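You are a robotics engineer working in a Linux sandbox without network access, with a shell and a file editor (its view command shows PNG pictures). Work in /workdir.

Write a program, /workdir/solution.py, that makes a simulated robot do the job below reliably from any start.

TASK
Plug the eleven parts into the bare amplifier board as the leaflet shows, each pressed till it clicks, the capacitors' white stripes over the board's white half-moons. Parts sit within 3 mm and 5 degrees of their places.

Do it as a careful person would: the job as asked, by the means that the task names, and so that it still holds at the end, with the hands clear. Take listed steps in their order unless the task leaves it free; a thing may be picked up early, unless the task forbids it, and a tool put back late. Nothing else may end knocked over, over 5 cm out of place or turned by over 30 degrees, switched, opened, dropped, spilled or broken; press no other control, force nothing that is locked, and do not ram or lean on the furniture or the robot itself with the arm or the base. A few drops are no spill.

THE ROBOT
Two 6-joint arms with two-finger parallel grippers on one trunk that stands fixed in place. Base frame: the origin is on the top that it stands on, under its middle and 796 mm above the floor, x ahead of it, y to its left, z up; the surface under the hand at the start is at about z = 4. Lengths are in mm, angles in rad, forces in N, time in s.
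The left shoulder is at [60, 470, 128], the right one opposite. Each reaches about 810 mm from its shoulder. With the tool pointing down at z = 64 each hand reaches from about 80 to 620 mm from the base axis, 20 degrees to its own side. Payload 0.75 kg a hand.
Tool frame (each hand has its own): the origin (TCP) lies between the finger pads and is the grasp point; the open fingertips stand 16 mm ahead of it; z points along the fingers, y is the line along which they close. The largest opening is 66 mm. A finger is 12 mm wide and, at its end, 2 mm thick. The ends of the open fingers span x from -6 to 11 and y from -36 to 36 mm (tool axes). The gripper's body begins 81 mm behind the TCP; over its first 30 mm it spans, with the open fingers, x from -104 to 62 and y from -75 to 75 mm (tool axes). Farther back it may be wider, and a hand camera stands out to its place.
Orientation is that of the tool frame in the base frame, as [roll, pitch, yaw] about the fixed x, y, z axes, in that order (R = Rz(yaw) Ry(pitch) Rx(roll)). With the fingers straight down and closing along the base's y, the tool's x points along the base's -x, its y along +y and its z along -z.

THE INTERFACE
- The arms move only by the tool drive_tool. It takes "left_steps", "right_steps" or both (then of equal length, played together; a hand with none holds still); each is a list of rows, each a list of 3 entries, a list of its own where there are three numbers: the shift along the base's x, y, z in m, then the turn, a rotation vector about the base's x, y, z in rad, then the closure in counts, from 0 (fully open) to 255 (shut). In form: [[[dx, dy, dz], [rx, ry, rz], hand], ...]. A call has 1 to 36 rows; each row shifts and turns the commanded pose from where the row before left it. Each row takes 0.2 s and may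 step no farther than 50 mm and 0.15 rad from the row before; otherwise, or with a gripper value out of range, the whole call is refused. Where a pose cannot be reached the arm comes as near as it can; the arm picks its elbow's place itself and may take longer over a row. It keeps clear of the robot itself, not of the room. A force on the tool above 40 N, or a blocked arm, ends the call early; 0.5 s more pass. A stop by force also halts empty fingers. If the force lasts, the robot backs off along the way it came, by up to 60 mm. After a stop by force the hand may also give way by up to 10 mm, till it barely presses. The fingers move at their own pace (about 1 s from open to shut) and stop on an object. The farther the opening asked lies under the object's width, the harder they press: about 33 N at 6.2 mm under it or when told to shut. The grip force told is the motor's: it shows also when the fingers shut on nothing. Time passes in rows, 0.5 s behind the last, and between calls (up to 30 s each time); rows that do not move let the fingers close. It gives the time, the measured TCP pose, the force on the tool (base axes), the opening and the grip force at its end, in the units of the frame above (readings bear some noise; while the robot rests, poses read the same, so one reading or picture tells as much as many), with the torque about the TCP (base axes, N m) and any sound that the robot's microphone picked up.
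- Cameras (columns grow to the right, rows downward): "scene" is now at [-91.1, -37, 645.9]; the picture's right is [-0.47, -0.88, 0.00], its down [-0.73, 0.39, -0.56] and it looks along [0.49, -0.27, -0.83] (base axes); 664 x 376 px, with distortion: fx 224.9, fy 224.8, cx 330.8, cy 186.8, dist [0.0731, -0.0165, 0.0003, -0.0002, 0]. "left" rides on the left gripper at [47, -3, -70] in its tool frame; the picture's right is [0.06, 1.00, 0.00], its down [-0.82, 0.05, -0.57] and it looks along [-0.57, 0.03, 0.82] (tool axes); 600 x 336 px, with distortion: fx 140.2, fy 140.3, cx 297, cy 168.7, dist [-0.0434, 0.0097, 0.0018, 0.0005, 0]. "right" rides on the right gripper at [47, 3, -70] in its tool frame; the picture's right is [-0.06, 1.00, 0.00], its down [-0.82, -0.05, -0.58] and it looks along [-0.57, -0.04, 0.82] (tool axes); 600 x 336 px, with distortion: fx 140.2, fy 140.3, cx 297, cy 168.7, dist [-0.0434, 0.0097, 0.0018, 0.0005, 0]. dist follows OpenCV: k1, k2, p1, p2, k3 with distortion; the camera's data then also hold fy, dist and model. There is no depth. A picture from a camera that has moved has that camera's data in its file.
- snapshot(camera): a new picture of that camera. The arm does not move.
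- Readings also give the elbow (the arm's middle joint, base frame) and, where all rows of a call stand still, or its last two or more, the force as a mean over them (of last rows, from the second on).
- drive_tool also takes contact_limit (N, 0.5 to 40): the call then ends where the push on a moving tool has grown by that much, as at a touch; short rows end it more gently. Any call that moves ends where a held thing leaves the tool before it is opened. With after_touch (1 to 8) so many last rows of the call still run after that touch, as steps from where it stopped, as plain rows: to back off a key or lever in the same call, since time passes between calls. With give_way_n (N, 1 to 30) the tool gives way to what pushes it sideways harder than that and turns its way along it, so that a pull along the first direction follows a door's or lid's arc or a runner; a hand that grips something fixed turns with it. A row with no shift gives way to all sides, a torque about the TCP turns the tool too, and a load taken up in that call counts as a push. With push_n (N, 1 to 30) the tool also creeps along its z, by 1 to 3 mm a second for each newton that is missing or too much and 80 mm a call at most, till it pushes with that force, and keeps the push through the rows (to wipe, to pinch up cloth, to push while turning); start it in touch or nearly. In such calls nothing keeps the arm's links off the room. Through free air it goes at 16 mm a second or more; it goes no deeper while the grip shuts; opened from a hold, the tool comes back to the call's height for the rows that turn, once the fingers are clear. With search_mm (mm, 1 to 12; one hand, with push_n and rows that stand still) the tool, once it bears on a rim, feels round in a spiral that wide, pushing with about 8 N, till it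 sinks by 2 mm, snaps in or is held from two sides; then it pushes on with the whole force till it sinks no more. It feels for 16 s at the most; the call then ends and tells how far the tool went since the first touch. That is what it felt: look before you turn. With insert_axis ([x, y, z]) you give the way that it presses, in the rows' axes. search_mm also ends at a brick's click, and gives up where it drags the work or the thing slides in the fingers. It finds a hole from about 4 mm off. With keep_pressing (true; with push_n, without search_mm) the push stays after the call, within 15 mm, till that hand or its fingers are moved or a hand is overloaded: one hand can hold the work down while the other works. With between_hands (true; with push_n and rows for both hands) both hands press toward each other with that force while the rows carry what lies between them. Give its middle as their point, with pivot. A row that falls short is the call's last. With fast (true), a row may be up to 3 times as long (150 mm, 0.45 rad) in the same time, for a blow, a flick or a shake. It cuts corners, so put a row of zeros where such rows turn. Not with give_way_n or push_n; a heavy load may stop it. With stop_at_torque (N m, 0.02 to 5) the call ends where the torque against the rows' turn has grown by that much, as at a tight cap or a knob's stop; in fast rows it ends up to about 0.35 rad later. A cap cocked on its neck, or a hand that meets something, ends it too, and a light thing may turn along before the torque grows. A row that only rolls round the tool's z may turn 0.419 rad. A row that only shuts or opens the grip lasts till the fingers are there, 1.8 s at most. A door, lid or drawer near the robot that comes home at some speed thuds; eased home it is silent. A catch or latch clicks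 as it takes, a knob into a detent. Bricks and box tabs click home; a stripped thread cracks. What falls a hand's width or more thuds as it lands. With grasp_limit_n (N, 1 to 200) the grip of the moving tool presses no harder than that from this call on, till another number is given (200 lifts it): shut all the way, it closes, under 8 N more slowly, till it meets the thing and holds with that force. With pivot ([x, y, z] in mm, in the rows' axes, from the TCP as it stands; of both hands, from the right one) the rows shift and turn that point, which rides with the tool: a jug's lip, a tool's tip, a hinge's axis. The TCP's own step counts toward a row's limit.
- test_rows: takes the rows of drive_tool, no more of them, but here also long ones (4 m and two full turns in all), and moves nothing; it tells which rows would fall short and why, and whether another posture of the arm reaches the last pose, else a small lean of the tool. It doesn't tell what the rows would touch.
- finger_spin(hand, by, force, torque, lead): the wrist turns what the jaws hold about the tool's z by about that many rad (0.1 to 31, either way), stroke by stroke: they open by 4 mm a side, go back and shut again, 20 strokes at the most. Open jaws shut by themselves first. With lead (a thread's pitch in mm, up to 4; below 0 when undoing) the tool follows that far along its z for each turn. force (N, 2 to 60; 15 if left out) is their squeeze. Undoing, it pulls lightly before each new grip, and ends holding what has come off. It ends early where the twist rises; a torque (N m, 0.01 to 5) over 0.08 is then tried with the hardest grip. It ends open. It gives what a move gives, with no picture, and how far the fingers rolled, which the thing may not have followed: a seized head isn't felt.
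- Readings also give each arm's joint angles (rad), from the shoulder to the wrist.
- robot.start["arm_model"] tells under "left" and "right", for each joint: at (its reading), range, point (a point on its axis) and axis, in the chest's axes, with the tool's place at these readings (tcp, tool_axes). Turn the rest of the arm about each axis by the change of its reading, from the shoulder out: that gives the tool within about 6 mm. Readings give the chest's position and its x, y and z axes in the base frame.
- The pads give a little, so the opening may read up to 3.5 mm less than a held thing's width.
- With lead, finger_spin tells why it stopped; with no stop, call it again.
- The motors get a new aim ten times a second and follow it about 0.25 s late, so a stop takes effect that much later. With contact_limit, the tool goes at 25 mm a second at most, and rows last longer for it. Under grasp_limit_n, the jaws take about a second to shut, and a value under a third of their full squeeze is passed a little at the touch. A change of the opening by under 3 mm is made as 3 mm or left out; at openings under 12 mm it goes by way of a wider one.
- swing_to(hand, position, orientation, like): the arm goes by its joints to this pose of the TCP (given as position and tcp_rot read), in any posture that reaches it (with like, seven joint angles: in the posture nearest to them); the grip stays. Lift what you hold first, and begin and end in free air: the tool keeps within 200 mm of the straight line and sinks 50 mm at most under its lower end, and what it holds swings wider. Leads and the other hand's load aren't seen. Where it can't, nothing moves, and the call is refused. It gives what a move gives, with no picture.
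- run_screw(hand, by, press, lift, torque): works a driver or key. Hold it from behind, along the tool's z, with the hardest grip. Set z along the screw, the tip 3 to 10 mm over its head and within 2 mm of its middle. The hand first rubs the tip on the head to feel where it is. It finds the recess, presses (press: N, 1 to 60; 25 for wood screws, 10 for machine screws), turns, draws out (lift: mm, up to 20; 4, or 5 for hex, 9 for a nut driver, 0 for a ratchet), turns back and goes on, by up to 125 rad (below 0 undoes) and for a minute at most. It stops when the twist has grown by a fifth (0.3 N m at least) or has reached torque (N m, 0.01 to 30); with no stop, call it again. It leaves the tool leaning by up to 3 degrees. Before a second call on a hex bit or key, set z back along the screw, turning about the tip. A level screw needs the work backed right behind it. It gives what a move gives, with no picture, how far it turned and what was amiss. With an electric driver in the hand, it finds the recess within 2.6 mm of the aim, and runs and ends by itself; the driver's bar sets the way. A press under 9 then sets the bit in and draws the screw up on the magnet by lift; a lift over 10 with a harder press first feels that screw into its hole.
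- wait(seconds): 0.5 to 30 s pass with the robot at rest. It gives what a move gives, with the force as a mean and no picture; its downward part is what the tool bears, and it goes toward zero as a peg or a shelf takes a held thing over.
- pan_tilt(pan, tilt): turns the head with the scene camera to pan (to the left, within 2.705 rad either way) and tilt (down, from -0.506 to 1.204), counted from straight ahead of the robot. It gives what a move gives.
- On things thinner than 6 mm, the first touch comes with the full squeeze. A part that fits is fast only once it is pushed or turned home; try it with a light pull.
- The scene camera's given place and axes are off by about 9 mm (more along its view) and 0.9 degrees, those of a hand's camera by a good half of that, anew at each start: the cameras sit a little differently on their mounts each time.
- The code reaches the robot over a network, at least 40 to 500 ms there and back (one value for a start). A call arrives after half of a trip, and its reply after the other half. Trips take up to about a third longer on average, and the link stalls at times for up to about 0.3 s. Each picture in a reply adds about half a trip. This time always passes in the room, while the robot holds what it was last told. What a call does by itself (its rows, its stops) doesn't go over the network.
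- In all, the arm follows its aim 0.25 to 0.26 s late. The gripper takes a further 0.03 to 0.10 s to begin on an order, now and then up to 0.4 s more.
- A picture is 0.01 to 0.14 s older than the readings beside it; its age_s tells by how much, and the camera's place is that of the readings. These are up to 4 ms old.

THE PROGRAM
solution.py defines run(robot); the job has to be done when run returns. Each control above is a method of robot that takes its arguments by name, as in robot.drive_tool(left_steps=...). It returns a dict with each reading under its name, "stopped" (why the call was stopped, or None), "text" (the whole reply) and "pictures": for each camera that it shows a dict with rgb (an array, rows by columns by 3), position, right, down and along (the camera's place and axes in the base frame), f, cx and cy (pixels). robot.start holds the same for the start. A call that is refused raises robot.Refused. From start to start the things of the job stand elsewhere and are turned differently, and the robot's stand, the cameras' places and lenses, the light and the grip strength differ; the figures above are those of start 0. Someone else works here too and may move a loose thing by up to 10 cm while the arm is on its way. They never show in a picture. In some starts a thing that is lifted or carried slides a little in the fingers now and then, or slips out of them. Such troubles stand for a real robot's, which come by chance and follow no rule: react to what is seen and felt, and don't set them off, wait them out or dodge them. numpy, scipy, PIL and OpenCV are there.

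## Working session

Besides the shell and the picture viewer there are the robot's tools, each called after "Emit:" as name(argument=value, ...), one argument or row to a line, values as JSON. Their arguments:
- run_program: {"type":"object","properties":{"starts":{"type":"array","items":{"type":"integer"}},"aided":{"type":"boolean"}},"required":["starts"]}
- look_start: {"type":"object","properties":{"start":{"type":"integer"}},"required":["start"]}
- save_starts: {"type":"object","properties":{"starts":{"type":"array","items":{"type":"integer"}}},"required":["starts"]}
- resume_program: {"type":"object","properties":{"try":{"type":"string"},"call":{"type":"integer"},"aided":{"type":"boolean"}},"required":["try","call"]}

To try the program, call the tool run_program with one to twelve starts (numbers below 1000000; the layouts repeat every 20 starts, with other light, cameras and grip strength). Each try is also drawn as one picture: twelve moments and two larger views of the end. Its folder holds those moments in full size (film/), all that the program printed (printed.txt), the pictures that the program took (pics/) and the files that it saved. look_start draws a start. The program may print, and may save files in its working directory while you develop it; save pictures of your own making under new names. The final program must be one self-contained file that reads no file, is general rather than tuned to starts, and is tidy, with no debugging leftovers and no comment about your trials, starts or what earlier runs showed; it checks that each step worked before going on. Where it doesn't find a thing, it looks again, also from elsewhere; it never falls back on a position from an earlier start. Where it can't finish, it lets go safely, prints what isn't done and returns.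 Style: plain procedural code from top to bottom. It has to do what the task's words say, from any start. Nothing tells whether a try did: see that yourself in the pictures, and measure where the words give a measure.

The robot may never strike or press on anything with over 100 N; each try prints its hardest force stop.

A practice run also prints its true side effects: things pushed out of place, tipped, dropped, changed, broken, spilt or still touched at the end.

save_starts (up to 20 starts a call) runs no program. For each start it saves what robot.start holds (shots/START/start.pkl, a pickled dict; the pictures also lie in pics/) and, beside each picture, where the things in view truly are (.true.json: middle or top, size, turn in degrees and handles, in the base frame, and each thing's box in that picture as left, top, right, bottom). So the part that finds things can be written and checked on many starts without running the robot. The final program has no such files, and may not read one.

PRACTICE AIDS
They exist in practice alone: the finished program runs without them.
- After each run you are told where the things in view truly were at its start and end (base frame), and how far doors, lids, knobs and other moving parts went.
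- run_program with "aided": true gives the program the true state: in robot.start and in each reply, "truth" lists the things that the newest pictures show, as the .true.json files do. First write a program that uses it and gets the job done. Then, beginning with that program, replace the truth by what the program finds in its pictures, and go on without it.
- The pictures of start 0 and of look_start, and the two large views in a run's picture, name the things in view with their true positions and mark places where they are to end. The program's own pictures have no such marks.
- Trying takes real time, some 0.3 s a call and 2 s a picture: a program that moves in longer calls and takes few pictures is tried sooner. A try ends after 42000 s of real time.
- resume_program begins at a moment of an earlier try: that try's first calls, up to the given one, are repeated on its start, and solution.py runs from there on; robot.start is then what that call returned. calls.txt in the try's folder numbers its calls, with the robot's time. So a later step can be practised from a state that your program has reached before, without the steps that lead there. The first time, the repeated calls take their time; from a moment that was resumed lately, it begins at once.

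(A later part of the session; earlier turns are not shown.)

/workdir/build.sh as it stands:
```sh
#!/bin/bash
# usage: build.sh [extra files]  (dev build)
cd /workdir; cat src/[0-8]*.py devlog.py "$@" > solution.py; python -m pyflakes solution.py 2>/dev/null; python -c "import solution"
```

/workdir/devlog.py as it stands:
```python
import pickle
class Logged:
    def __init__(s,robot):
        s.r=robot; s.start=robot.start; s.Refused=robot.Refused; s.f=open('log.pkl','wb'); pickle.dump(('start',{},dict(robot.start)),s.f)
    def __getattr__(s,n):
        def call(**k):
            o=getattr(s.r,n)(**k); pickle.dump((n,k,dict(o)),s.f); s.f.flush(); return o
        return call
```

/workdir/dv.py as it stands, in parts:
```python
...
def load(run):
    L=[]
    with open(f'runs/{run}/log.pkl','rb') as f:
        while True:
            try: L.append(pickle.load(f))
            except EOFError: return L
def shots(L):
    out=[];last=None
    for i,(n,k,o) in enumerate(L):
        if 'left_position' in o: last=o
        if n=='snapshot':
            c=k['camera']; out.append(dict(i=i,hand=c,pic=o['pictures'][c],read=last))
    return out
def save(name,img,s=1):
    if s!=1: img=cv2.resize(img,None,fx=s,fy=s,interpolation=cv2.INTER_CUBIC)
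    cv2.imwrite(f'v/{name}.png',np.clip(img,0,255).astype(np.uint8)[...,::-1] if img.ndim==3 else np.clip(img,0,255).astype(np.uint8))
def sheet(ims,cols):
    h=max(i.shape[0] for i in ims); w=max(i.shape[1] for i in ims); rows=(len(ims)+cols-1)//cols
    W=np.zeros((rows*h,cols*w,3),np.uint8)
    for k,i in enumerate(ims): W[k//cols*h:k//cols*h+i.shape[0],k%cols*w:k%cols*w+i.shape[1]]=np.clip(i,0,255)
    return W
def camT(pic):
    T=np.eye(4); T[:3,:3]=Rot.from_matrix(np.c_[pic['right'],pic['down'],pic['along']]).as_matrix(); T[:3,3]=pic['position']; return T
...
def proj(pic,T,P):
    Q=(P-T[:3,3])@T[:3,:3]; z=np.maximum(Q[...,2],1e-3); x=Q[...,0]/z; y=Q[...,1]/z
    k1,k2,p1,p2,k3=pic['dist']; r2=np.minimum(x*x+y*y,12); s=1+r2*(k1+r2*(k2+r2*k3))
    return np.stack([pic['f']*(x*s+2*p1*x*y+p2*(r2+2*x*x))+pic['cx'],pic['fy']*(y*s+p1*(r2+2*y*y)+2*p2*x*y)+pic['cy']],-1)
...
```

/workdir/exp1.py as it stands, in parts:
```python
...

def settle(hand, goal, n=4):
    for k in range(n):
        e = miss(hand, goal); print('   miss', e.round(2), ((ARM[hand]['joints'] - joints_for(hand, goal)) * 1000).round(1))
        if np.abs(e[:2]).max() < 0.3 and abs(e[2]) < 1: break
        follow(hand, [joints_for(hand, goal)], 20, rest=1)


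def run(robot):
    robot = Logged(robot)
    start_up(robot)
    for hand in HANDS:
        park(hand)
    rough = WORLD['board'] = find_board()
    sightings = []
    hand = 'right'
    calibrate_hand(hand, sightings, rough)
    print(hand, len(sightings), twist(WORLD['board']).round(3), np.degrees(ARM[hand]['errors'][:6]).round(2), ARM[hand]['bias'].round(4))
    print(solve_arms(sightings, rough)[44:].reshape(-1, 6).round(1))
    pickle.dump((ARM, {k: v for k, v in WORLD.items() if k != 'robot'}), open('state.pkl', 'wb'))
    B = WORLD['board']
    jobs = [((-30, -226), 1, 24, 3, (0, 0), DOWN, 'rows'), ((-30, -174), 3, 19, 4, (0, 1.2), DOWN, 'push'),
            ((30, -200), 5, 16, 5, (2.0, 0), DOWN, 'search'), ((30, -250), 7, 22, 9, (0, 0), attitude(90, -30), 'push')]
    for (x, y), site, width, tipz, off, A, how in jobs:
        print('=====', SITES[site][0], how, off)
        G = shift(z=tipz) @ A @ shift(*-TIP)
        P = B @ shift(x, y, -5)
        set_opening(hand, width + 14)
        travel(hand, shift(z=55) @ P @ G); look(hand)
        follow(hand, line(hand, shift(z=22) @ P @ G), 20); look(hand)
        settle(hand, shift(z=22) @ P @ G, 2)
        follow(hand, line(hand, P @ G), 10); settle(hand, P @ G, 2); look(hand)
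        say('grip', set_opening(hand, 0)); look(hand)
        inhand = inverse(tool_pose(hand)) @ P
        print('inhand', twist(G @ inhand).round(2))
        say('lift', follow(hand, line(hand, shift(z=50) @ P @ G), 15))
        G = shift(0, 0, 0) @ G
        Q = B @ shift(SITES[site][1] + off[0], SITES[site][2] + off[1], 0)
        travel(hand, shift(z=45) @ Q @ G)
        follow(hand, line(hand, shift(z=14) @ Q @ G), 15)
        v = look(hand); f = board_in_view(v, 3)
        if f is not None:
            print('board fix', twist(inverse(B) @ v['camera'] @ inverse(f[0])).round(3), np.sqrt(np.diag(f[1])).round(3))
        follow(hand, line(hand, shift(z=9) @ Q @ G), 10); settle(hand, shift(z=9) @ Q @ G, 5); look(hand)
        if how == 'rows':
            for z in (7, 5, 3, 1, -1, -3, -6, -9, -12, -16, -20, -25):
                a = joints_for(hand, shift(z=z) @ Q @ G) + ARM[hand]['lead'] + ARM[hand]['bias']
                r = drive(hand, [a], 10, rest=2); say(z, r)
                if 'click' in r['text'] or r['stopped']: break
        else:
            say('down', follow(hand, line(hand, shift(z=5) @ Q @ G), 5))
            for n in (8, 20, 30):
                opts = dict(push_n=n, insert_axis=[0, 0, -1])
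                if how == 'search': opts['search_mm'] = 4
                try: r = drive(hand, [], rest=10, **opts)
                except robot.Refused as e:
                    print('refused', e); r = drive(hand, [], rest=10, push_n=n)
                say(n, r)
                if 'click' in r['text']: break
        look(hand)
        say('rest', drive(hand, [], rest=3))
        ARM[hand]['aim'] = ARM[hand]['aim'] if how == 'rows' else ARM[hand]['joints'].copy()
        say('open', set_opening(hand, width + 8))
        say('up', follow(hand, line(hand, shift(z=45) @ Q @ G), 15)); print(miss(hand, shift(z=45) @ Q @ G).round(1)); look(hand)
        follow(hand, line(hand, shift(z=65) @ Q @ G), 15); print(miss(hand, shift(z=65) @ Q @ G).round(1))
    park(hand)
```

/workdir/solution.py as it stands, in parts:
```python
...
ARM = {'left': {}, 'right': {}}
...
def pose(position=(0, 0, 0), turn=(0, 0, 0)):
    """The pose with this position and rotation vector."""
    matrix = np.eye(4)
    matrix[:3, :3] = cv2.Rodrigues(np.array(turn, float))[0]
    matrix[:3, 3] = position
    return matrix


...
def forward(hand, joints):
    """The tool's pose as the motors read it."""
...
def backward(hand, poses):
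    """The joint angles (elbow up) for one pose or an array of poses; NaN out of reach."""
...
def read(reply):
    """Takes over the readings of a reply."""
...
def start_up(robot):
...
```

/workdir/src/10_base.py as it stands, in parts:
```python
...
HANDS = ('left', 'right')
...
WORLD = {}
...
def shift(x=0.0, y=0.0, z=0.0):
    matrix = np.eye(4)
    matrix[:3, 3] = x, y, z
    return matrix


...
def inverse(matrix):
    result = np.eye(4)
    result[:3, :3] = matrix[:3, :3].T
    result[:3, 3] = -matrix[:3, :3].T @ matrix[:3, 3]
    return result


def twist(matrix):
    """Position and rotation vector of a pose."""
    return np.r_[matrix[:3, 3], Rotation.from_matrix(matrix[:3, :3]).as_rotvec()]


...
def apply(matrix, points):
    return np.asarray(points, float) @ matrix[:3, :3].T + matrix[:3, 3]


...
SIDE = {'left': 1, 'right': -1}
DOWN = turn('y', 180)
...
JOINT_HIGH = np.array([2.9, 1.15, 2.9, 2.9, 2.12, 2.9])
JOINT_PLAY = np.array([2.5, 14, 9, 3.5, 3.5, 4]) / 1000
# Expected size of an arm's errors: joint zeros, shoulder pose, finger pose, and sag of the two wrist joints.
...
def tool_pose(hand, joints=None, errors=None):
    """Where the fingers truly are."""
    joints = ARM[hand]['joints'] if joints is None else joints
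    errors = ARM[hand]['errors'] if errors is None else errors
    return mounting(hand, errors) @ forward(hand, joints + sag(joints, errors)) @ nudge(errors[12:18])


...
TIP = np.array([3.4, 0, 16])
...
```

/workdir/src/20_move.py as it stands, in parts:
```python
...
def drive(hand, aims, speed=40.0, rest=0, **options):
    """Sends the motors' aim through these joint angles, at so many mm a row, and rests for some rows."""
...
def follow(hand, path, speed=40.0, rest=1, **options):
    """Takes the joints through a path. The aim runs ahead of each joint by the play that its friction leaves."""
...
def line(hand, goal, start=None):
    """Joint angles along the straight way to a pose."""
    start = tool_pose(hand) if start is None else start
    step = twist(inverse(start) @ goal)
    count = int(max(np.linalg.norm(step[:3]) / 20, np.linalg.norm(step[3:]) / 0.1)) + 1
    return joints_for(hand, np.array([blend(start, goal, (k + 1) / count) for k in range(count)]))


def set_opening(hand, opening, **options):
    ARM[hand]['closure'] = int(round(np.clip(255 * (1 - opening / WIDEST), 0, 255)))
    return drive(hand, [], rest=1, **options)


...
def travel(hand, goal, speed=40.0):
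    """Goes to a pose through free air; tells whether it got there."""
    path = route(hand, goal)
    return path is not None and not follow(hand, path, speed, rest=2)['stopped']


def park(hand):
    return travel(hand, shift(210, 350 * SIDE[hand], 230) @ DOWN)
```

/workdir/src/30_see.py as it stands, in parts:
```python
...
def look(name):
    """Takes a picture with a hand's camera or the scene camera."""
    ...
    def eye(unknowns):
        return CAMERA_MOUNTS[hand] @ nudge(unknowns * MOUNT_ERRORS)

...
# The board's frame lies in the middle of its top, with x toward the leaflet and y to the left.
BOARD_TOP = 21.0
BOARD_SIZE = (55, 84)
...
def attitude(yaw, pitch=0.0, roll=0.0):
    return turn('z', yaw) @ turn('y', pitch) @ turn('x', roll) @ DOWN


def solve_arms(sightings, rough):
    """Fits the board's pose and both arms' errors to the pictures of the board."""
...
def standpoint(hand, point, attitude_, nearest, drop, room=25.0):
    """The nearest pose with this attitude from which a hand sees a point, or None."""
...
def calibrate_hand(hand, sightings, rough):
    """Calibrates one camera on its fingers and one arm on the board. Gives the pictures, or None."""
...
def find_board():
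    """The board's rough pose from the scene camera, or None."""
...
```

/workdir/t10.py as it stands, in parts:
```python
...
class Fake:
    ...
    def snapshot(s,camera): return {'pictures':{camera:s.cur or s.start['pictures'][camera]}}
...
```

View /workdir/runs/007_start12/film.png

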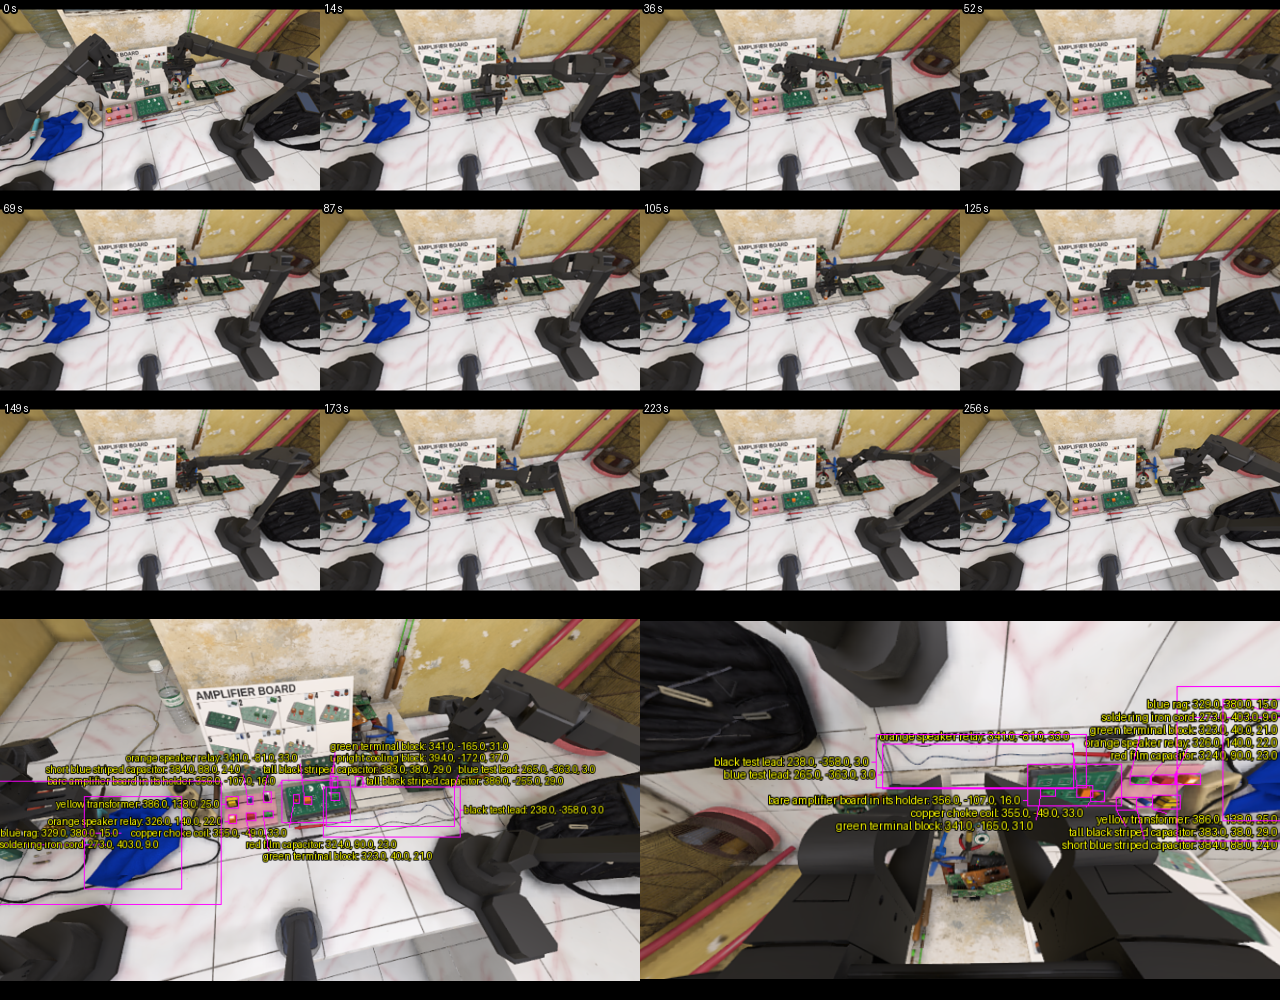

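```bash
cd /workdir && cat > t11.py <<'E'
import solution as S, numpy as np
from dv import load,shots,save,sheet,cv2
np.set_printoptions(precision=1,suppress=True,linewidth=200)
L=load('007_start12'); sh=shots(L)
ims=[cv2.resize(s['pic']['rgb'][::-1,::-1][100:260,220:380],None,fx=1.45,fy=1.45,interpolation=cv2.INTER_CUBIC) for s in sh[11:]]
save('a',sheet(ims,8))
class R: start=L[0][2]
S.start_up(R); h='right'; C=S.forward(h,S.ARM[h]['aim']); pa=S.ARM[h]['aim']; pq=pa
for i,(n,k,o) in enumerate(L[1:]):
    if n=='drive_tool' and 'right_steps' in k:
        for d,rv,g in k['right_steps']:
            C[:3,3]+=np.array(d)*1000; C[:3,:3]=S.pose(turn=rv)[:3,:3]@C[:3,:3]
        S.read(o); q=S.ARM[h]['joints']; a=S.backward(h,C)
        if i<95 and np.abs(q-pq).max()<0.3: print(i,len(k['right_steps']),'da',(a-pa)*1000,'dq',(q-pq)*1000,'lag',(a-q)*1000)
        pa,pq=a,q
for n,k,o in L:
    if 'heard' in o.get('text',''): print({a:b for a,b in o.items() if not a.startswith(('left','right','text','chest','head p'))})
E
python t11.py
```

```text
5 1 da [0. 0. 0. 0. 0. 0.] dq [ 1.4 -0.1 -1.   0.3 -2.4  1.7] lag [  0.3  12.1 -12.2   6.8   2.9 -10.6]
7 1 da [0. 0. 0. 0. 0. 0.] dq [ 0.4  1.1 -0.6  0.1 -0.6  0.1] lag [ -0.1  11.  -11.6   6.7   3.5 -10.7]
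25 1 da [0. 0. 0. 0. 0. 0.] dq [ 0.8 -1.3  1.7  0.8 -0.3 -1.8] lag [  9.3 -21.1  16.9 -21.1 -38.2  23.2]
28 4 da [  -4.6  102.5   45.9   17.2 -105.3  -22.6] dq [  -3.1   82.6   48.9   17.7 -103.7  -18.6] lag [-3.6 18.5 -3.5 -3.1 -0.8 -1.7]
30 3 da [ -1.4 -29.1 -23.4  -8.2  16.2  -1. ] dq [ -2.7  -7.5 -12.7  -4.6  14.6   0.3] lag [ -2.2  -3.  -14.2  -6.7   0.8  -2.9]
31 3 da [-0.3 30.4 20.   7.6 -7.6 -1.1] dq [-1.   9.1  7.6  4.  -4.  -3.9] lag [-1.4 18.2 -1.8 -3.1 -2.8 -0.1]
32 5 da [ -0.   45.4  30.5  -8.3 -77.2   8.8] dq [ -1.7  44.1  31.2  -6.6 -74.7   2. ] lag [ 0.2 19.4 -2.5 -4.8 -5.2  6.7]
33 3 da [  5.7 -28.5 -18.9   8.5  -0.6  -8.2] dq [ 3.  -7.5 -5.3  1.8 -1.5  1.9] lag [  2.9  -1.6 -16.1   1.9  -4.4  -3.5]
34 3 da [-5.5 30.7 19.2  0.8  7.2 -1. ] dq [ 0.  10.4  3.9  4.6  2.8 -4.9] lag [-2.6 18.7 -0.7 -1.8 -0.   0.5]
36 1 da [0. 0. 0. 0. 0. 0.] dq [-0.2 -0.5  2.3 -0.1 -1.9 -0.1] lag [-2.3 19.2 -3.1 -1.8  1.9  0.6]
38 8 da [  -0.1 -127.3  -97.6   -7.4  176.1    8.3] dq [  -3.8 -104.2  -83.8   -7.4  174.2    9.2] lag [  1.4  -3.8 -16.9  -1.7   3.8  -0.3]
40 4 da [ -8.4  39.3  62.6   1.3 -94.4 -12.8] dq [ -5.2  43.2  42.3   0.6 -79.9 -12. ] lag [-3.5 12.4 -2.6  6.3 -3.9 -3.8]
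42 2 da [  0.1   5.5   7.3   1.1 -18.4  10.1] dq [ -0.8   1.5  10.8   2.1 -20.8   4.1] lag [-2.6 16.4 -6.1  5.4 -1.5  2.2]
43 3 da [  5.5   0.2 -19.3   0.3   7.3   0.4] dq [ 0.4  4.  -5.5  0.1  1.6  2.3] lag [  2.5  12.6 -19.9   5.6   4.3   0.3]
44 3 da [  0.3 -29.4  18.9   0.3  -7.3  -8.5] dq [ 2.8 -6.3  7.  -0.9 -7.8 -1.7] lag [ -0.1 -10.6  -8.    6.8   4.8  -6.6]
45 3 da [ -5.8  29.1 -19.9   0.6   9.8   0.2] dq [-2.3  6.5 -8.1  2.2  7.  -3.6] lag [ -3.6  12.  -19.8   5.2   7.6  -2.8]
46 3 da [  0.1 -29.5  19.3  -7.2   0.    9.6] dq [-0.5 -2.1  0.4 -4.3  5.1  6.6] lag [ -3.  -15.3  -1.    2.2   2.5   0.2]
47 2 da [ 5.3 -0.7  1.2  8.5 -9.  -9. ] dq [ 3.  -5.3  6.4  6.1 -9.6 -7. ] lag [ -0.8 -10.7  -6.2   4.5   3.1  -1.9]
49 3 da [-0.9  4.7  1.3 -1.  -4.1  1.8] dq [-0.7 -0.8  0.4  0.3 -4.6 -0.7] lag [-1.  -5.2 -5.4  3.3  3.6  0.6]
50 3 da [-0.   3.2  2.6 -0.  -5.9  0. ] dq [ 1.  -0.6  4.7 -1.9 -5.5  0.2] lag [-2.1 -1.4 -7.5  5.1  3.2  0.4]
51 3 da [-0.   3.3  2.6 -0.  -5.9  0. ] dq [-0.7  0.8  0.7  1.3 -4.3  0.8] lag [-1.4  1.1 -5.5  3.9  1.7 -0.3]
52 3 da [-0.   3.3  2.5 -0.  -5.9  0. ] dq [ 0.9 -0.5  0.8 -1.8 -1.5  1.8] lag [-2.3  5.  -3.8  5.6 -2.6 -2.2]
53 3 da [-0.   3.3  2.5 -0.  -5.8  0. ] dq [-0.9 -2.   2.3  1.1 -4.6  0.6] lag [-1.3 10.3 -3.6  4.5 -3.9 -2.7]
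54 3 da [-0.   3.4  2.5 -0.  -5.8  0. ] dq [ 0.3 -2.2  3.4 -0.5 -5.4  0.7] lag [-1.7 15.9 -4.5  5.  -4.3 -3.4]
55 3 da [-0.   5.1  3.6 -0.  -8.7  0. ] dq [-0.1 -1.4  2.2 -0.3 -3.6  0.2] lag [-1.6 22.4 -3.1  5.3 -9.4 -3.6]
56 3 da [-0.   5.2  3.5 -0.  -8.7  0. ] dq [ 0.3 -0.7  2.6  0.  -8.3  1.6] lag [-1.9 28.3 -2.2  5.3 -9.9 -5.2]
57 3 da [-0.   5.3  3.4 -0.  -8.7  0. ] dq [ 0.1 -2.8  4.7  0.1 -6.8  2.1] lag [ -2.   36.4  -3.6   5.1 -11.7  -7.2]
58 3 da [ -0.    7.2   4.4  -0.  -11.5   0. ] dq [ 0.7  0.8 -0.4 -0.9 -7.4  1.2] lag [ -2.7  42.7   1.2   6.  -15.8  -8.4]
59 3 da [ -0.    7.3   4.2  -0.  -11.5   0. ] dq [  0.1   0.    2.8  -1.9 -10.5   1.2] lag [ -2.8  49.9   2.6   7.9 -16.8  -9.6]
60 3 da [ -0.    9.3   5.   -0.  -14.3   0. ] dq [ -1.1   0.8   2.9  -0.6 -16.   -0.6] lag [ -1.7  58.4   4.7   8.5 -15.1  -9. ]
62 3 da [0. 0. 0. 0. 0. 0.] dq [ 1.1  0.3  0.  -2.7 -0.7  2.5] lag [ -2.8  58.1   4.7  11.1 -14.4 -11.5]
63 1 da [0. 0. 0. 0. 0. 0.] dq [  1.4  16.8   1.5   1.1 -12.2  -1.6] lag [-4.2 41.2  3.2 10.  -2.2 -9.9]
64 10 da [  -4.6 -111.1 -113.     0.4  213.1   -0.4] dq [ -4.5 -61.  -87.4   5.4 197.4  -4.7] lag [ -4.3  -8.9 -22.4   4.9  13.5  -5.5]
66 3 da [  0.1 -21.1 -37.2  -7.4  65.2  -0.5] dq [  0.2 -20.5 -38.5  -9.6  72.5  -2.3] lag [ -4.3  -9.5 -21.2   7.2   6.1  -3.7]
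67 1 da [0. 0. 0. 0. 0. 0.] dq [-0.   0.1 -1.2  0.   1.1 -0.1] lag [ -4.3  -9.6 -20.    7.2   5.   -3.6]
70 4 da [  -1.    84.5   61.9   -9.4 -114.8   -5.2] dq [  -3.7   55.6   73.9   -1.3 -122.8  -13.7] lag [-2.6 20.9 -6.5 -4.4  2.9 -3.9]
72 3 da [  6.    1.  -24.5  -1.7  11.4  10.4] dq [  1.9   5.7 -12.9  -6.9  10.8   6.5] lag [  1.4  16.2 -18.2   0.8   3.6   0.1]
73 3 da [  0.2 -29.7  19.4   8.   -8.8  -0.1] dq [ 0.4 -7.5  2.2  5.  -4.  -0.2] lag [ 1.2 -5.9 -1.   3.8 -1.2  0.1]
74 6 da [ -0.1  72.4  31.1  -8.2 -73.9   0.2] dq [  1.7  48.   32.9  -1.7 -70.1   0.2] lag [-0.6 18.5 -2.8 -2.7 -4.9  0.1]
75 3 da [ -5.7 -29.1 -18.4  -0.4  -2.8  -0. ] dq [-1.7 -8.6 -6.1 -1.5 -5.4  2.5] lag [ -4.5  -2.  -15.1  -1.5  -2.3  -2.4]
76 3 da [-0.  30.8 20.   7.2  7.6 -9. ] dq [ -1.    6.1  12.5   6.7   0.6 -10.2] lag [-3.5 22.8 -7.5 -1.   4.6 -1.3]
78 1 da [0. 0. 0. 0. 0. 0.] dq [-0.7  2.2 -0.5 -1.3  0.3  0.1] lag [-2.8 20.6 -7.1  0.3  4.4 -1.3]
80 8 da [   5.8 -118.2  -97.9   -8.9  167.9   10.5] dq [  0.6 -91.5 -90.8  -4.9 172.8   4.7] lag [  2.4  -6.1 -14.2  -3.7  -0.5   4.5]
82 4 da [ -8.4  27.7  64.2   1.  -86.3 -13.3] dq [ -4.8  30.1  44.5  -1.9 -73.8  -0.7] lag [ -6.9  10.5  -4.9   8.6  -1.6 -17. ]
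84 2 da [ -0.    4.2   6.7   1.8 -15.3  -2.7] dq [ -1.9   3.6   6.6   3.1 -17.9 -11.5] lag [-5.  11.2 -4.7  7.2  1.  -8.3]
85 3 da [  5.7 -28.9  -0.    0.6   7.8   9.9] dq [ 0.2 -0.7  1.6 -0.7 -1.1  7.6] lag [  0.5 -17.   -6.4   8.5   9.9  -6. ]
86 3 da [  0.7  -0.7 -18.7   0.9   1.2  -9.2] dq [ 0.7 -0.1 -7.5  2.1  6.3 -4.4] lag [  0.4 -17.6 -17.5   7.3   4.9 -10.8]
87 3 da [ 0.4 -0.6 20.3  0.  -8.3  8.6] dq [ 1.2 -3.  11.9  0.8 -8.3  1.2] lag [ -0.4 -15.2  -9.1   6.5   4.9  -3.5]
88 3 da [ -0.1  28.6 -20.4  -7.3   9.    0.1] dq [ 0.9  1.  -1.8 -7.4 -1.1  3.8] lag [ -1.4  12.4 -27.8   6.7  15.1  -7.2]
89 2 da [-5.5  0.2 -1.7  9.7  2.5 -9.4] dq [ 0.   0.4 -5.9  4.9  5.9 -2.1] lag [ -6.9  12.1 -23.6  11.5  11.7 -14.5]
91 4 da [ -0.5   5.2  24.3   0.7 -17.6  -0.6] dq [ 0.4  0.7  5.   0.5 -6.4  0.4] lag [ -7.8  16.6  -4.3  11.8   0.5 -15.5]
92 10 da [0. 0. 0. 0. 0. 0.] dq [0. 0. 0. 0. 0. 0.] lag [ -7.8  16.6  -4.3  11.8   0.5 -15.5]
93 10 da [0. 0. 0. 0. 0. 0.] dq [ -1.1  -5.4   9.    2.6 -15.    0.3] lag [ -6.7  22.1 -13.3   9.2  15.5 -15.8]
94 10 da [0. 0. 0. 0. 0. 0.] dq [ -1.    0.3   1.9   1.7 -14.3  -3.4] lag [ -5.7  21.8 -15.2   7.5  29.8 -12.4]
{'stopped': 'stopped in row 10 (right hand): it sank and bears again, or is held from two sides; the commanded pose is now the measured one', 'clock': 179.9, 'the right tool went since the first touch': [-0.1, -0.5, -1.1], 'heard': 'snap', 'stopped in row 10 (right hand)': 'it sank and bears again, or is held from two sides; the commanded pose is now the measured one', 'pictures': {}}
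{'stopped': None, 'clock': 202.5, 'heard': 'pop', 'pictures': {}}
```

View /workdir/v/a.png

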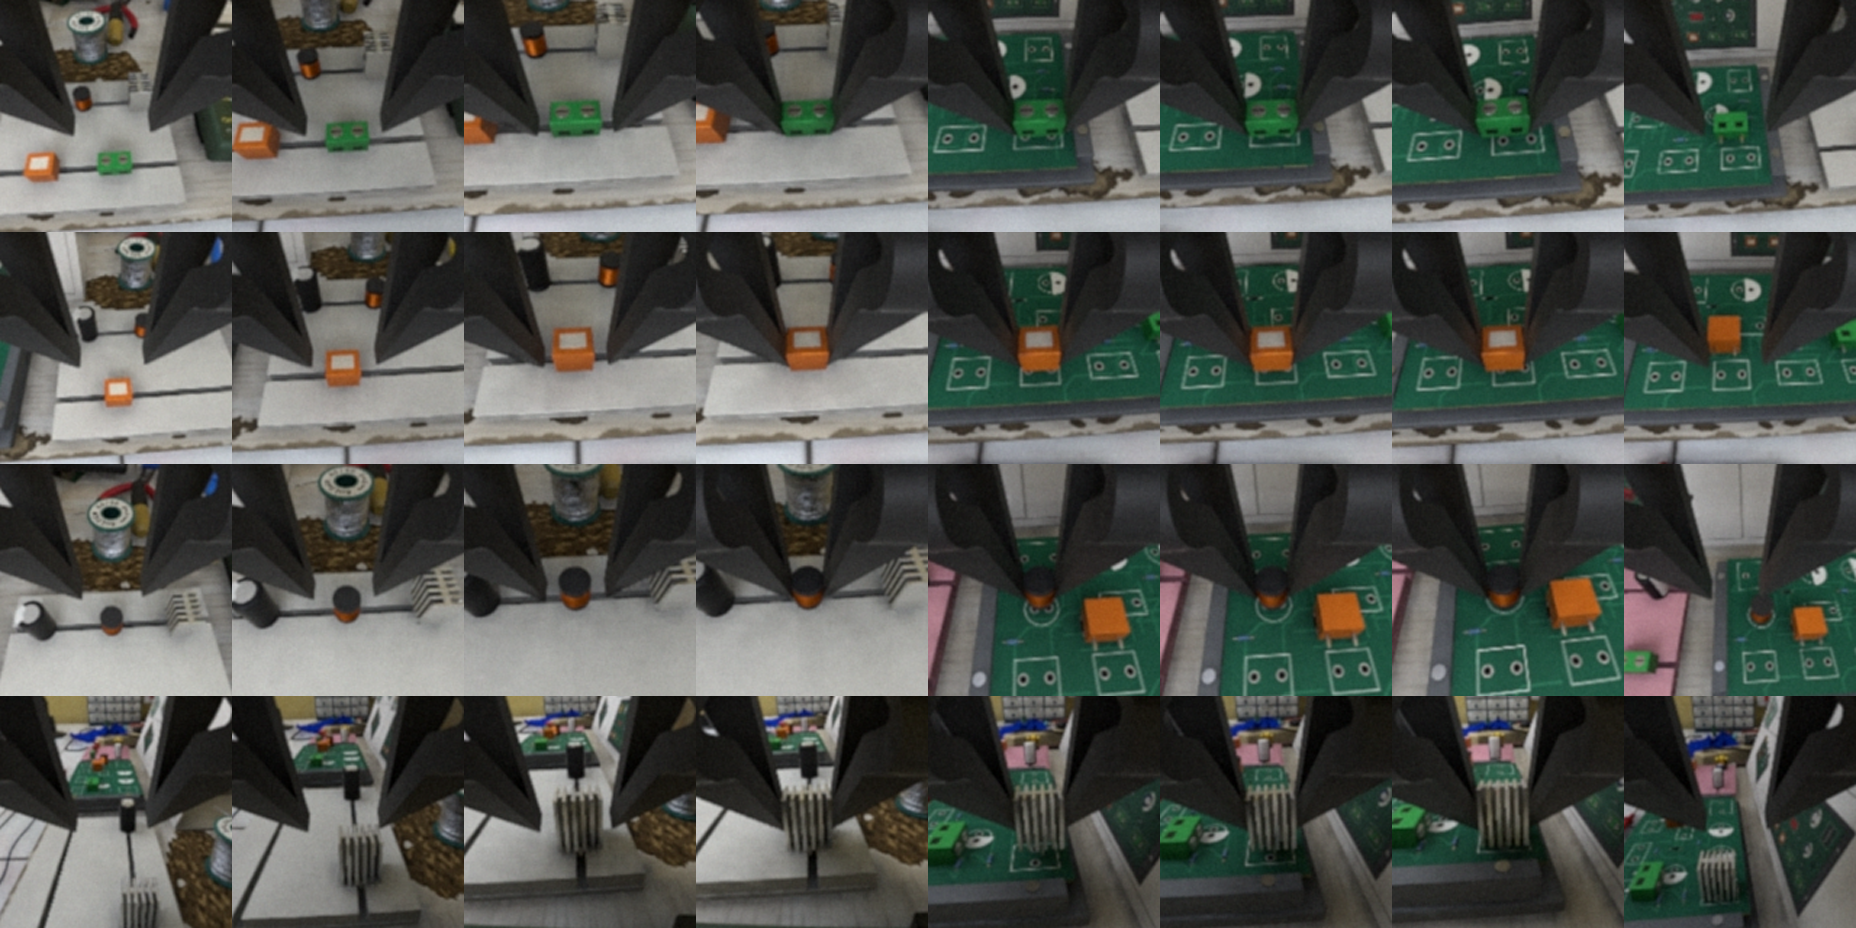

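```bash
cd /workdir
sed -i 's/^BOARD_TOP = 21.0/BOARD_TOP = 25.0/' src/30_see.py
cat > t12.py <<'E'
from dv import *
import sys
ims=[]
def crop(s,c,n=5,half=26):
    T=camT(s['pic']); u=proj(s['pic'],T,np.array(c,float)); d=np.linalg.norm(T[:3,3]-c)
    return u,d
for run in ('005_start4','005_start11','005_start32'):
    S=shots(load(run))
    ims+=[S[i]['pic']['rgb'][::-1,::-1][40:300,190:410] for i in range(9)]
save('a',sheet(ims,9),0.95)
S=shots(load('007_start12'))
def z(i,x,y,r=32): return cv2.resize(255*(S[11+i]['pic']['rgb'][::-1,::-1][y-r:y+r,x-r:x+r]/255.)**.8,(370,370),interpolation=cv2.INTER_CUBIC)
save('b',sheet([z(2,296,182),z(7,292,185),z(10,295,181),z(22,345,205),z(18,296,185),z(17,240,192),z(17,350,186),z(25,309,209),z(26,298,183,36),z(31,299,222)],5))
E
python t12.py
```

```text
(no output)
```

View /workdir/v/a.png

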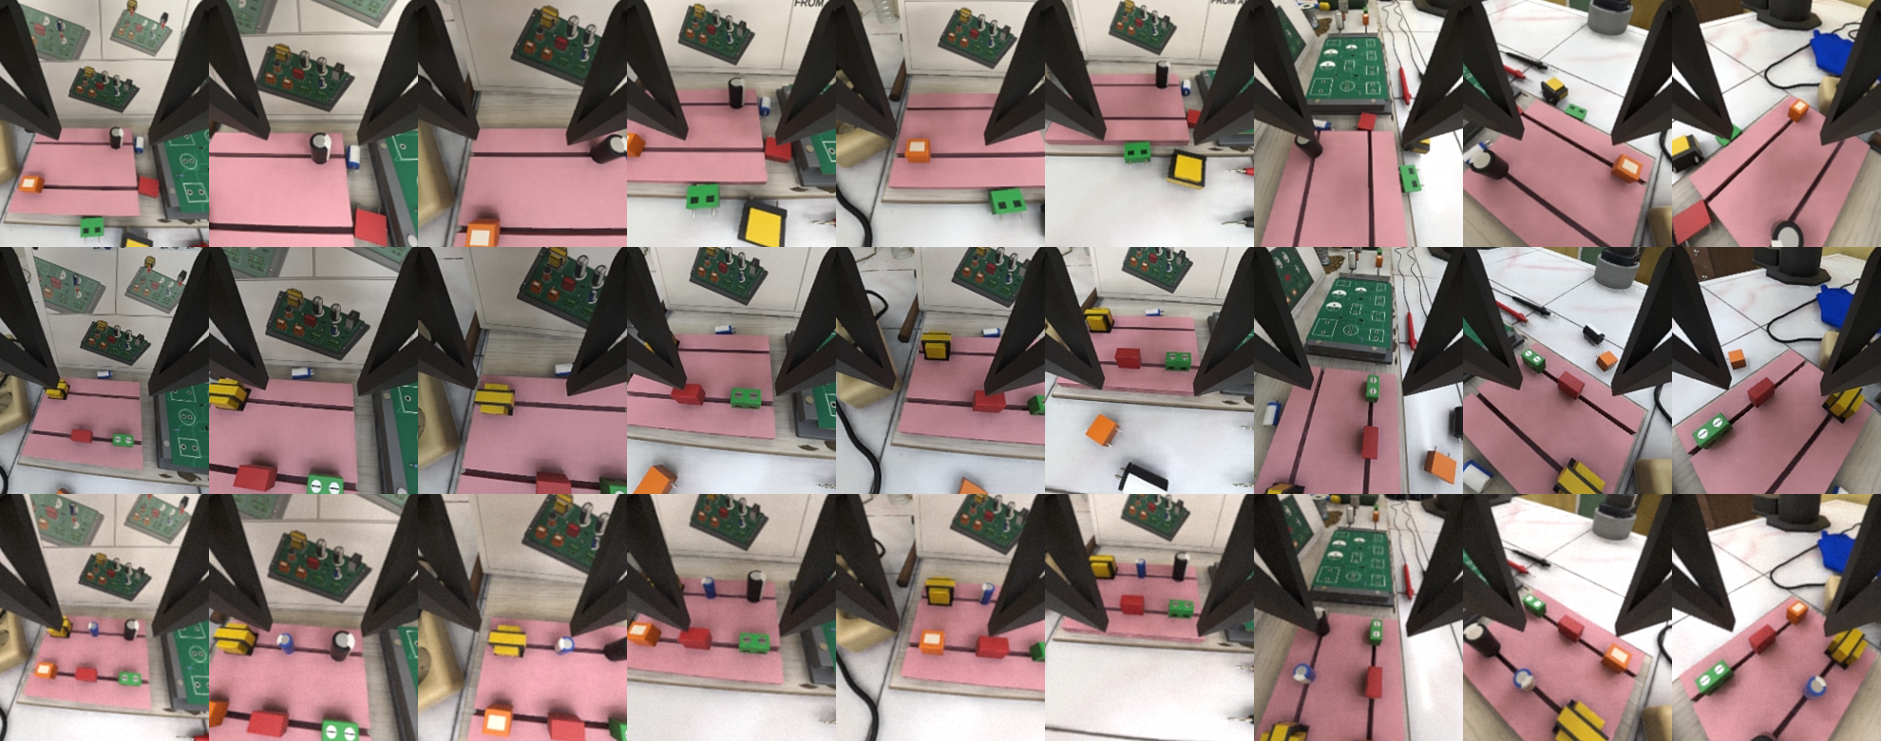

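View /workdir/v/b.png

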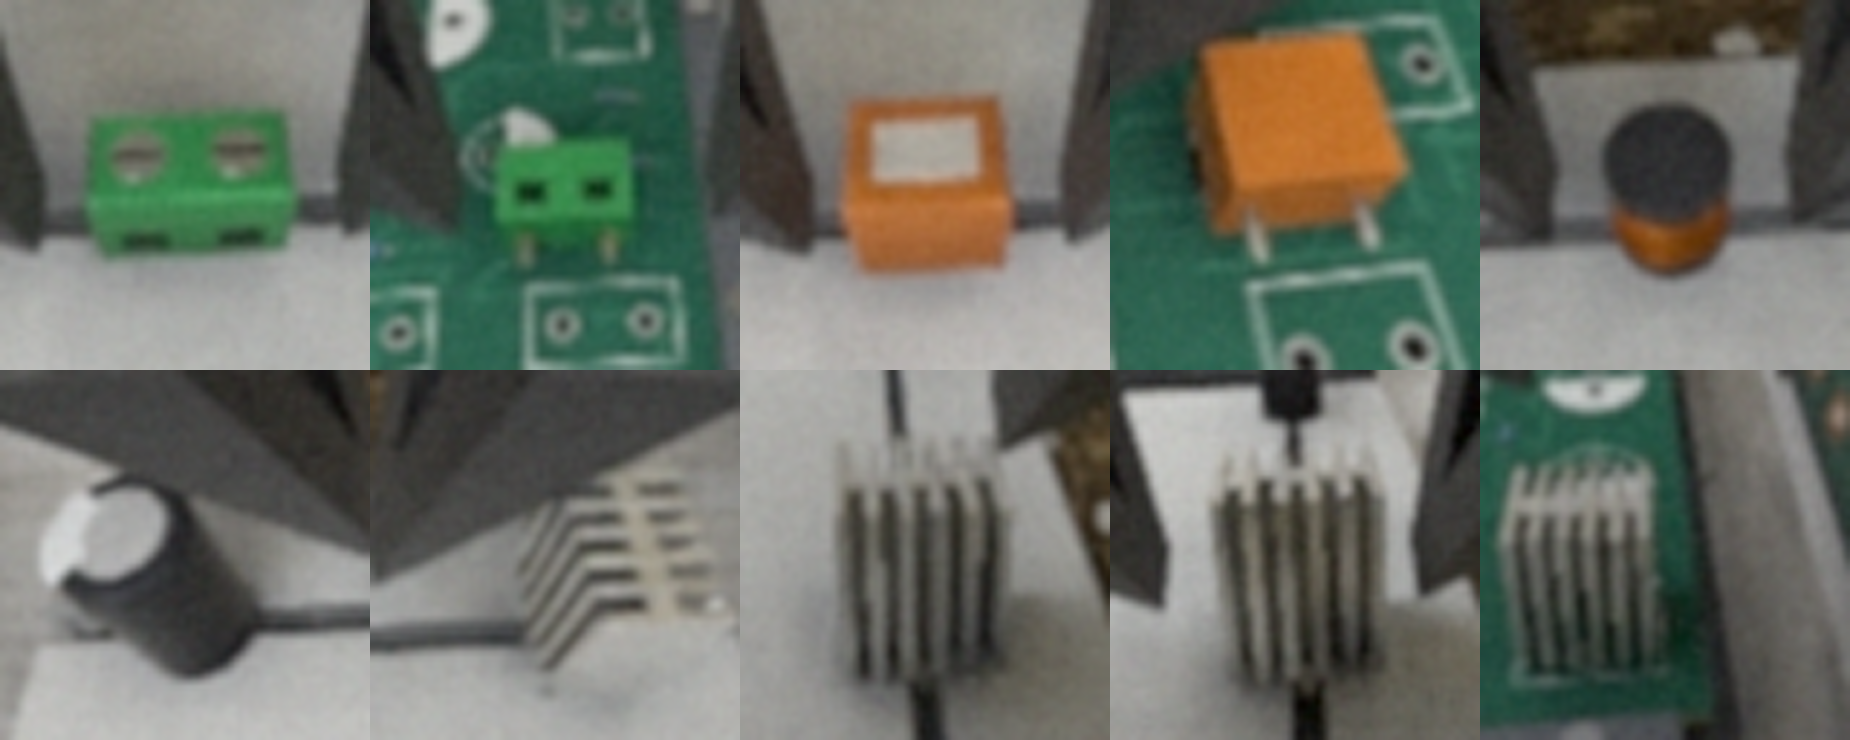

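```bash
cd /workdir && python - <<'E'
p='src/10_base.py'; s=open(p).read()
s=s.replace("JOINT_PLAY = np.array([2.5, 14, 9, 3.5, 3.5, 4]) / 1000","JOINT_PLAY = np.array([2.5, 11.5, 8, 3.5, 3.5, 3.5]) / 1000")
open(p,'w').write(s)
p='src/20_move.py'; s=open(p).read()
s=s.replace('''def set_opening(''','''def inch(hand, change, speed=20.0, rest=0):
    """Turns some joints a little and leaves the aim of the others alone."""
    arm = ARM[hand]
    moving = np.abs(change) > 0.0007
    lead = np.where(moving, np.sign(change) * JOINT_PLAY, arm['lead'])
    aim = arm['aim'] + change * moving + lead - arm['lead']
    arm['lead'] = lead
    return drive(hand, [aim], speed, rest)


def jacobian(hand, point):
    """How a point of the tool moves, and how the tool turns, with each joint."""
    joints, tool = ARM[hand]['joints'], tool_pose(hand)
    moved = [tool_pose(hand, joints + step) for step in np.eye(6) * 1e-4]
    return np.array([np.r_[apply(other, point) - apply(tool, point), twist(other @ inverse(tool))[3:]]
                     for other in moved]).T * 1e4


def landing(hand, goal, point):
    """The turns of the shoulder and the wrist's joints that bring a point of the tool, and its yaw, to a pose."""
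    tool, change = tool_pose(hand), np.zeros(6)
    miss = np.r_[apply(goal, point) - apply(tool, point), twist(goal @ inverse(tool))[5]]
    change[[1, 3, 4, 5]] = np.linalg.solve(jacobian(hand, point)[np.ix_([0, 1, 2, 5], [1, 3, 4, 5])], miss)
    return change


def trim(hand, goal, point, tolerance):
    """Corrects with the wrist, which has least play, till lowering the shoulder alone would reach the pose."""
    for _ in range(6):
        change = landing(hand, goal, point) * [0, 0, 0, 1, 1, 1]
        miss = jacobian(hand, point) @ change
        if np.hypot(*miss[:2]) < tolerance and abs(miss[5]) < 0.012:
            return
        change[5] *= abs(miss[5]) > 0.004
        inch(hand, np.clip(change, -0.05, 0.05) * 0.9)


def set_opening(''')
open(p,'w').write(s)
s=open('exp1.py').read()
head=s[:s.index('def settle(')]
open('exp_head.py','w').write(head)
open('exp2.py','w').write('''
def run(robot):
    robot = Logged(robot)
    start_up(robot)
    np.set_printoptions(precision=2, suppress=True, linewidth=200)
    for hand in HANDS:
        goal = shift(210, 350 * SIDE[hand], 230) @ DOWN
        r = read(robot.swing_to(hand=hand, position=goal[:3, 3].tolist(), orientation=Rotation.from_matrix(goal[:3, :3]).as_euler('xyz').tolist()))
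        print(r['text'].split('clock')[0], r[hand + '_position'], r[hand + '_tcp_rot'])
        ARM[hand]['aim'] = backward(hand, goal)
    rough = WORLD['board'] = find_board()
    truth = robot.snapshot(camera='scene')['truth']
    parts = [t for t in truth if any(k in t['name'] for k in ('transformer', 'capacitor', 'cooling', 'choke', 'relay', 'terminal'))]
    tb = np.array([t for t in truth if 'bare' in t['name']][0]['centre'])
    print(len(parts))
    sightings, views = [], []
    for hand in ('right', 'left'):
        v = calibrate_hand(hand, sightings, rough)
        print(hand, len(sightings), twist(WORLD['board']), np.degrees(ARM[hand]['errors'][:6]), ARM[hand]['bias'] * 1000)
        views += [dict(x, tag='cal') for x in v]
        B = WORLD['board']
        for (x, y), a in {'right': (((0, -200), (0, -10, 0)), ((0, -200), (-70, -10, 0)), ((-110, -100), (40, -15, 0)), ((-90, 60), (70, -25, 0))),
                          'left': (((0, 200), (0, -10, 0)), ((0, 180), (-80, -15, 0)), ((-100, 200), (20, -5, 0)), ((-90, 110), (-60, -25, 0)))}[hand]:
            g = standpoint(hand, apply(B, (x, y, -10)), attitude(*a), 190, 25)
            if g is not None and travel(hand, g):
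                views.append(dict(look(hand), tag='survey'))
        for t in parts:
            c = np.array(t['centre']) - tb; c[2] = t['centre'][2] - 25; c = B[:3, 3] + c
            if (c[1] > B[1, 3]) != (hand == 'left'): continue
            if t['tilt'] < 5 and ('relay' in t['name'] or 'terminal' in t['name']) and hand == 'left': continue
            for a in ((0, -5, 0), (-85 * SIDE[hand], -15, 0)):
                g = standpoint(hand, c, attitude(*a), 115, 8, 14)
                if g is not None and travel(hand, g):
                    views.append(dict(look(hand), tag=t['name']))
        if hand == 'right':
            rng = np.random.default_rng(1)
            for k in range(6):
                g = shift(rng.uniform(290, 340), rng.uniform(-300, -60), 85) @ attitude(rng.choice([0, 90]), rng.choice([0, -30]))
                travel(hand, shift(z=30) @ g)
                follow(hand, line(hand, shift(z=4) @ g), 10)
                out = []
                for _ in range(5):
                    ch = landing(hand, g, TIP) * [0, 0, 0, 1, 1, 1]; m = jacobian(hand, TIP) @ ch
                    out.append(np.r_[m[:2], m[5] * 57].round(2).tolist())
                    ch[5] *= abs(m[5]) > 0.004
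                    if np.hypot(*m[:2]) < 0.25: break
                    inch(hand, ch * 0.9)
                inch(hand, landing(hand, g, TIP) * [0, 1, 0, 0, 0, 0], 3)
                print(out, '->', miss(hand, g))
            print('bias', ARM[hand]['bias'] * 1000)
            r = follow(hand, line(hand, shift(z=40) @ g), 10, contact_limit=0.5); print(r['stopped'])
            for z in (60, 30, 60, 30): follow(hand, line(hand, shift(z=z) @ g), 20); print('bias', ARM[hand]['bias'] * 1000)
        park(hand)
    solve_arms(sightings, rough)
    for v in views: v.pop('free')
    pickle.dump((ARM, {k: v for k, v in WORLD.items() if k != 'robot'}, views, truth), open('state.pkl', 'wb'))
''')
E
./build.sh exp_head.py exp2.py
```

```text
(no output)
```

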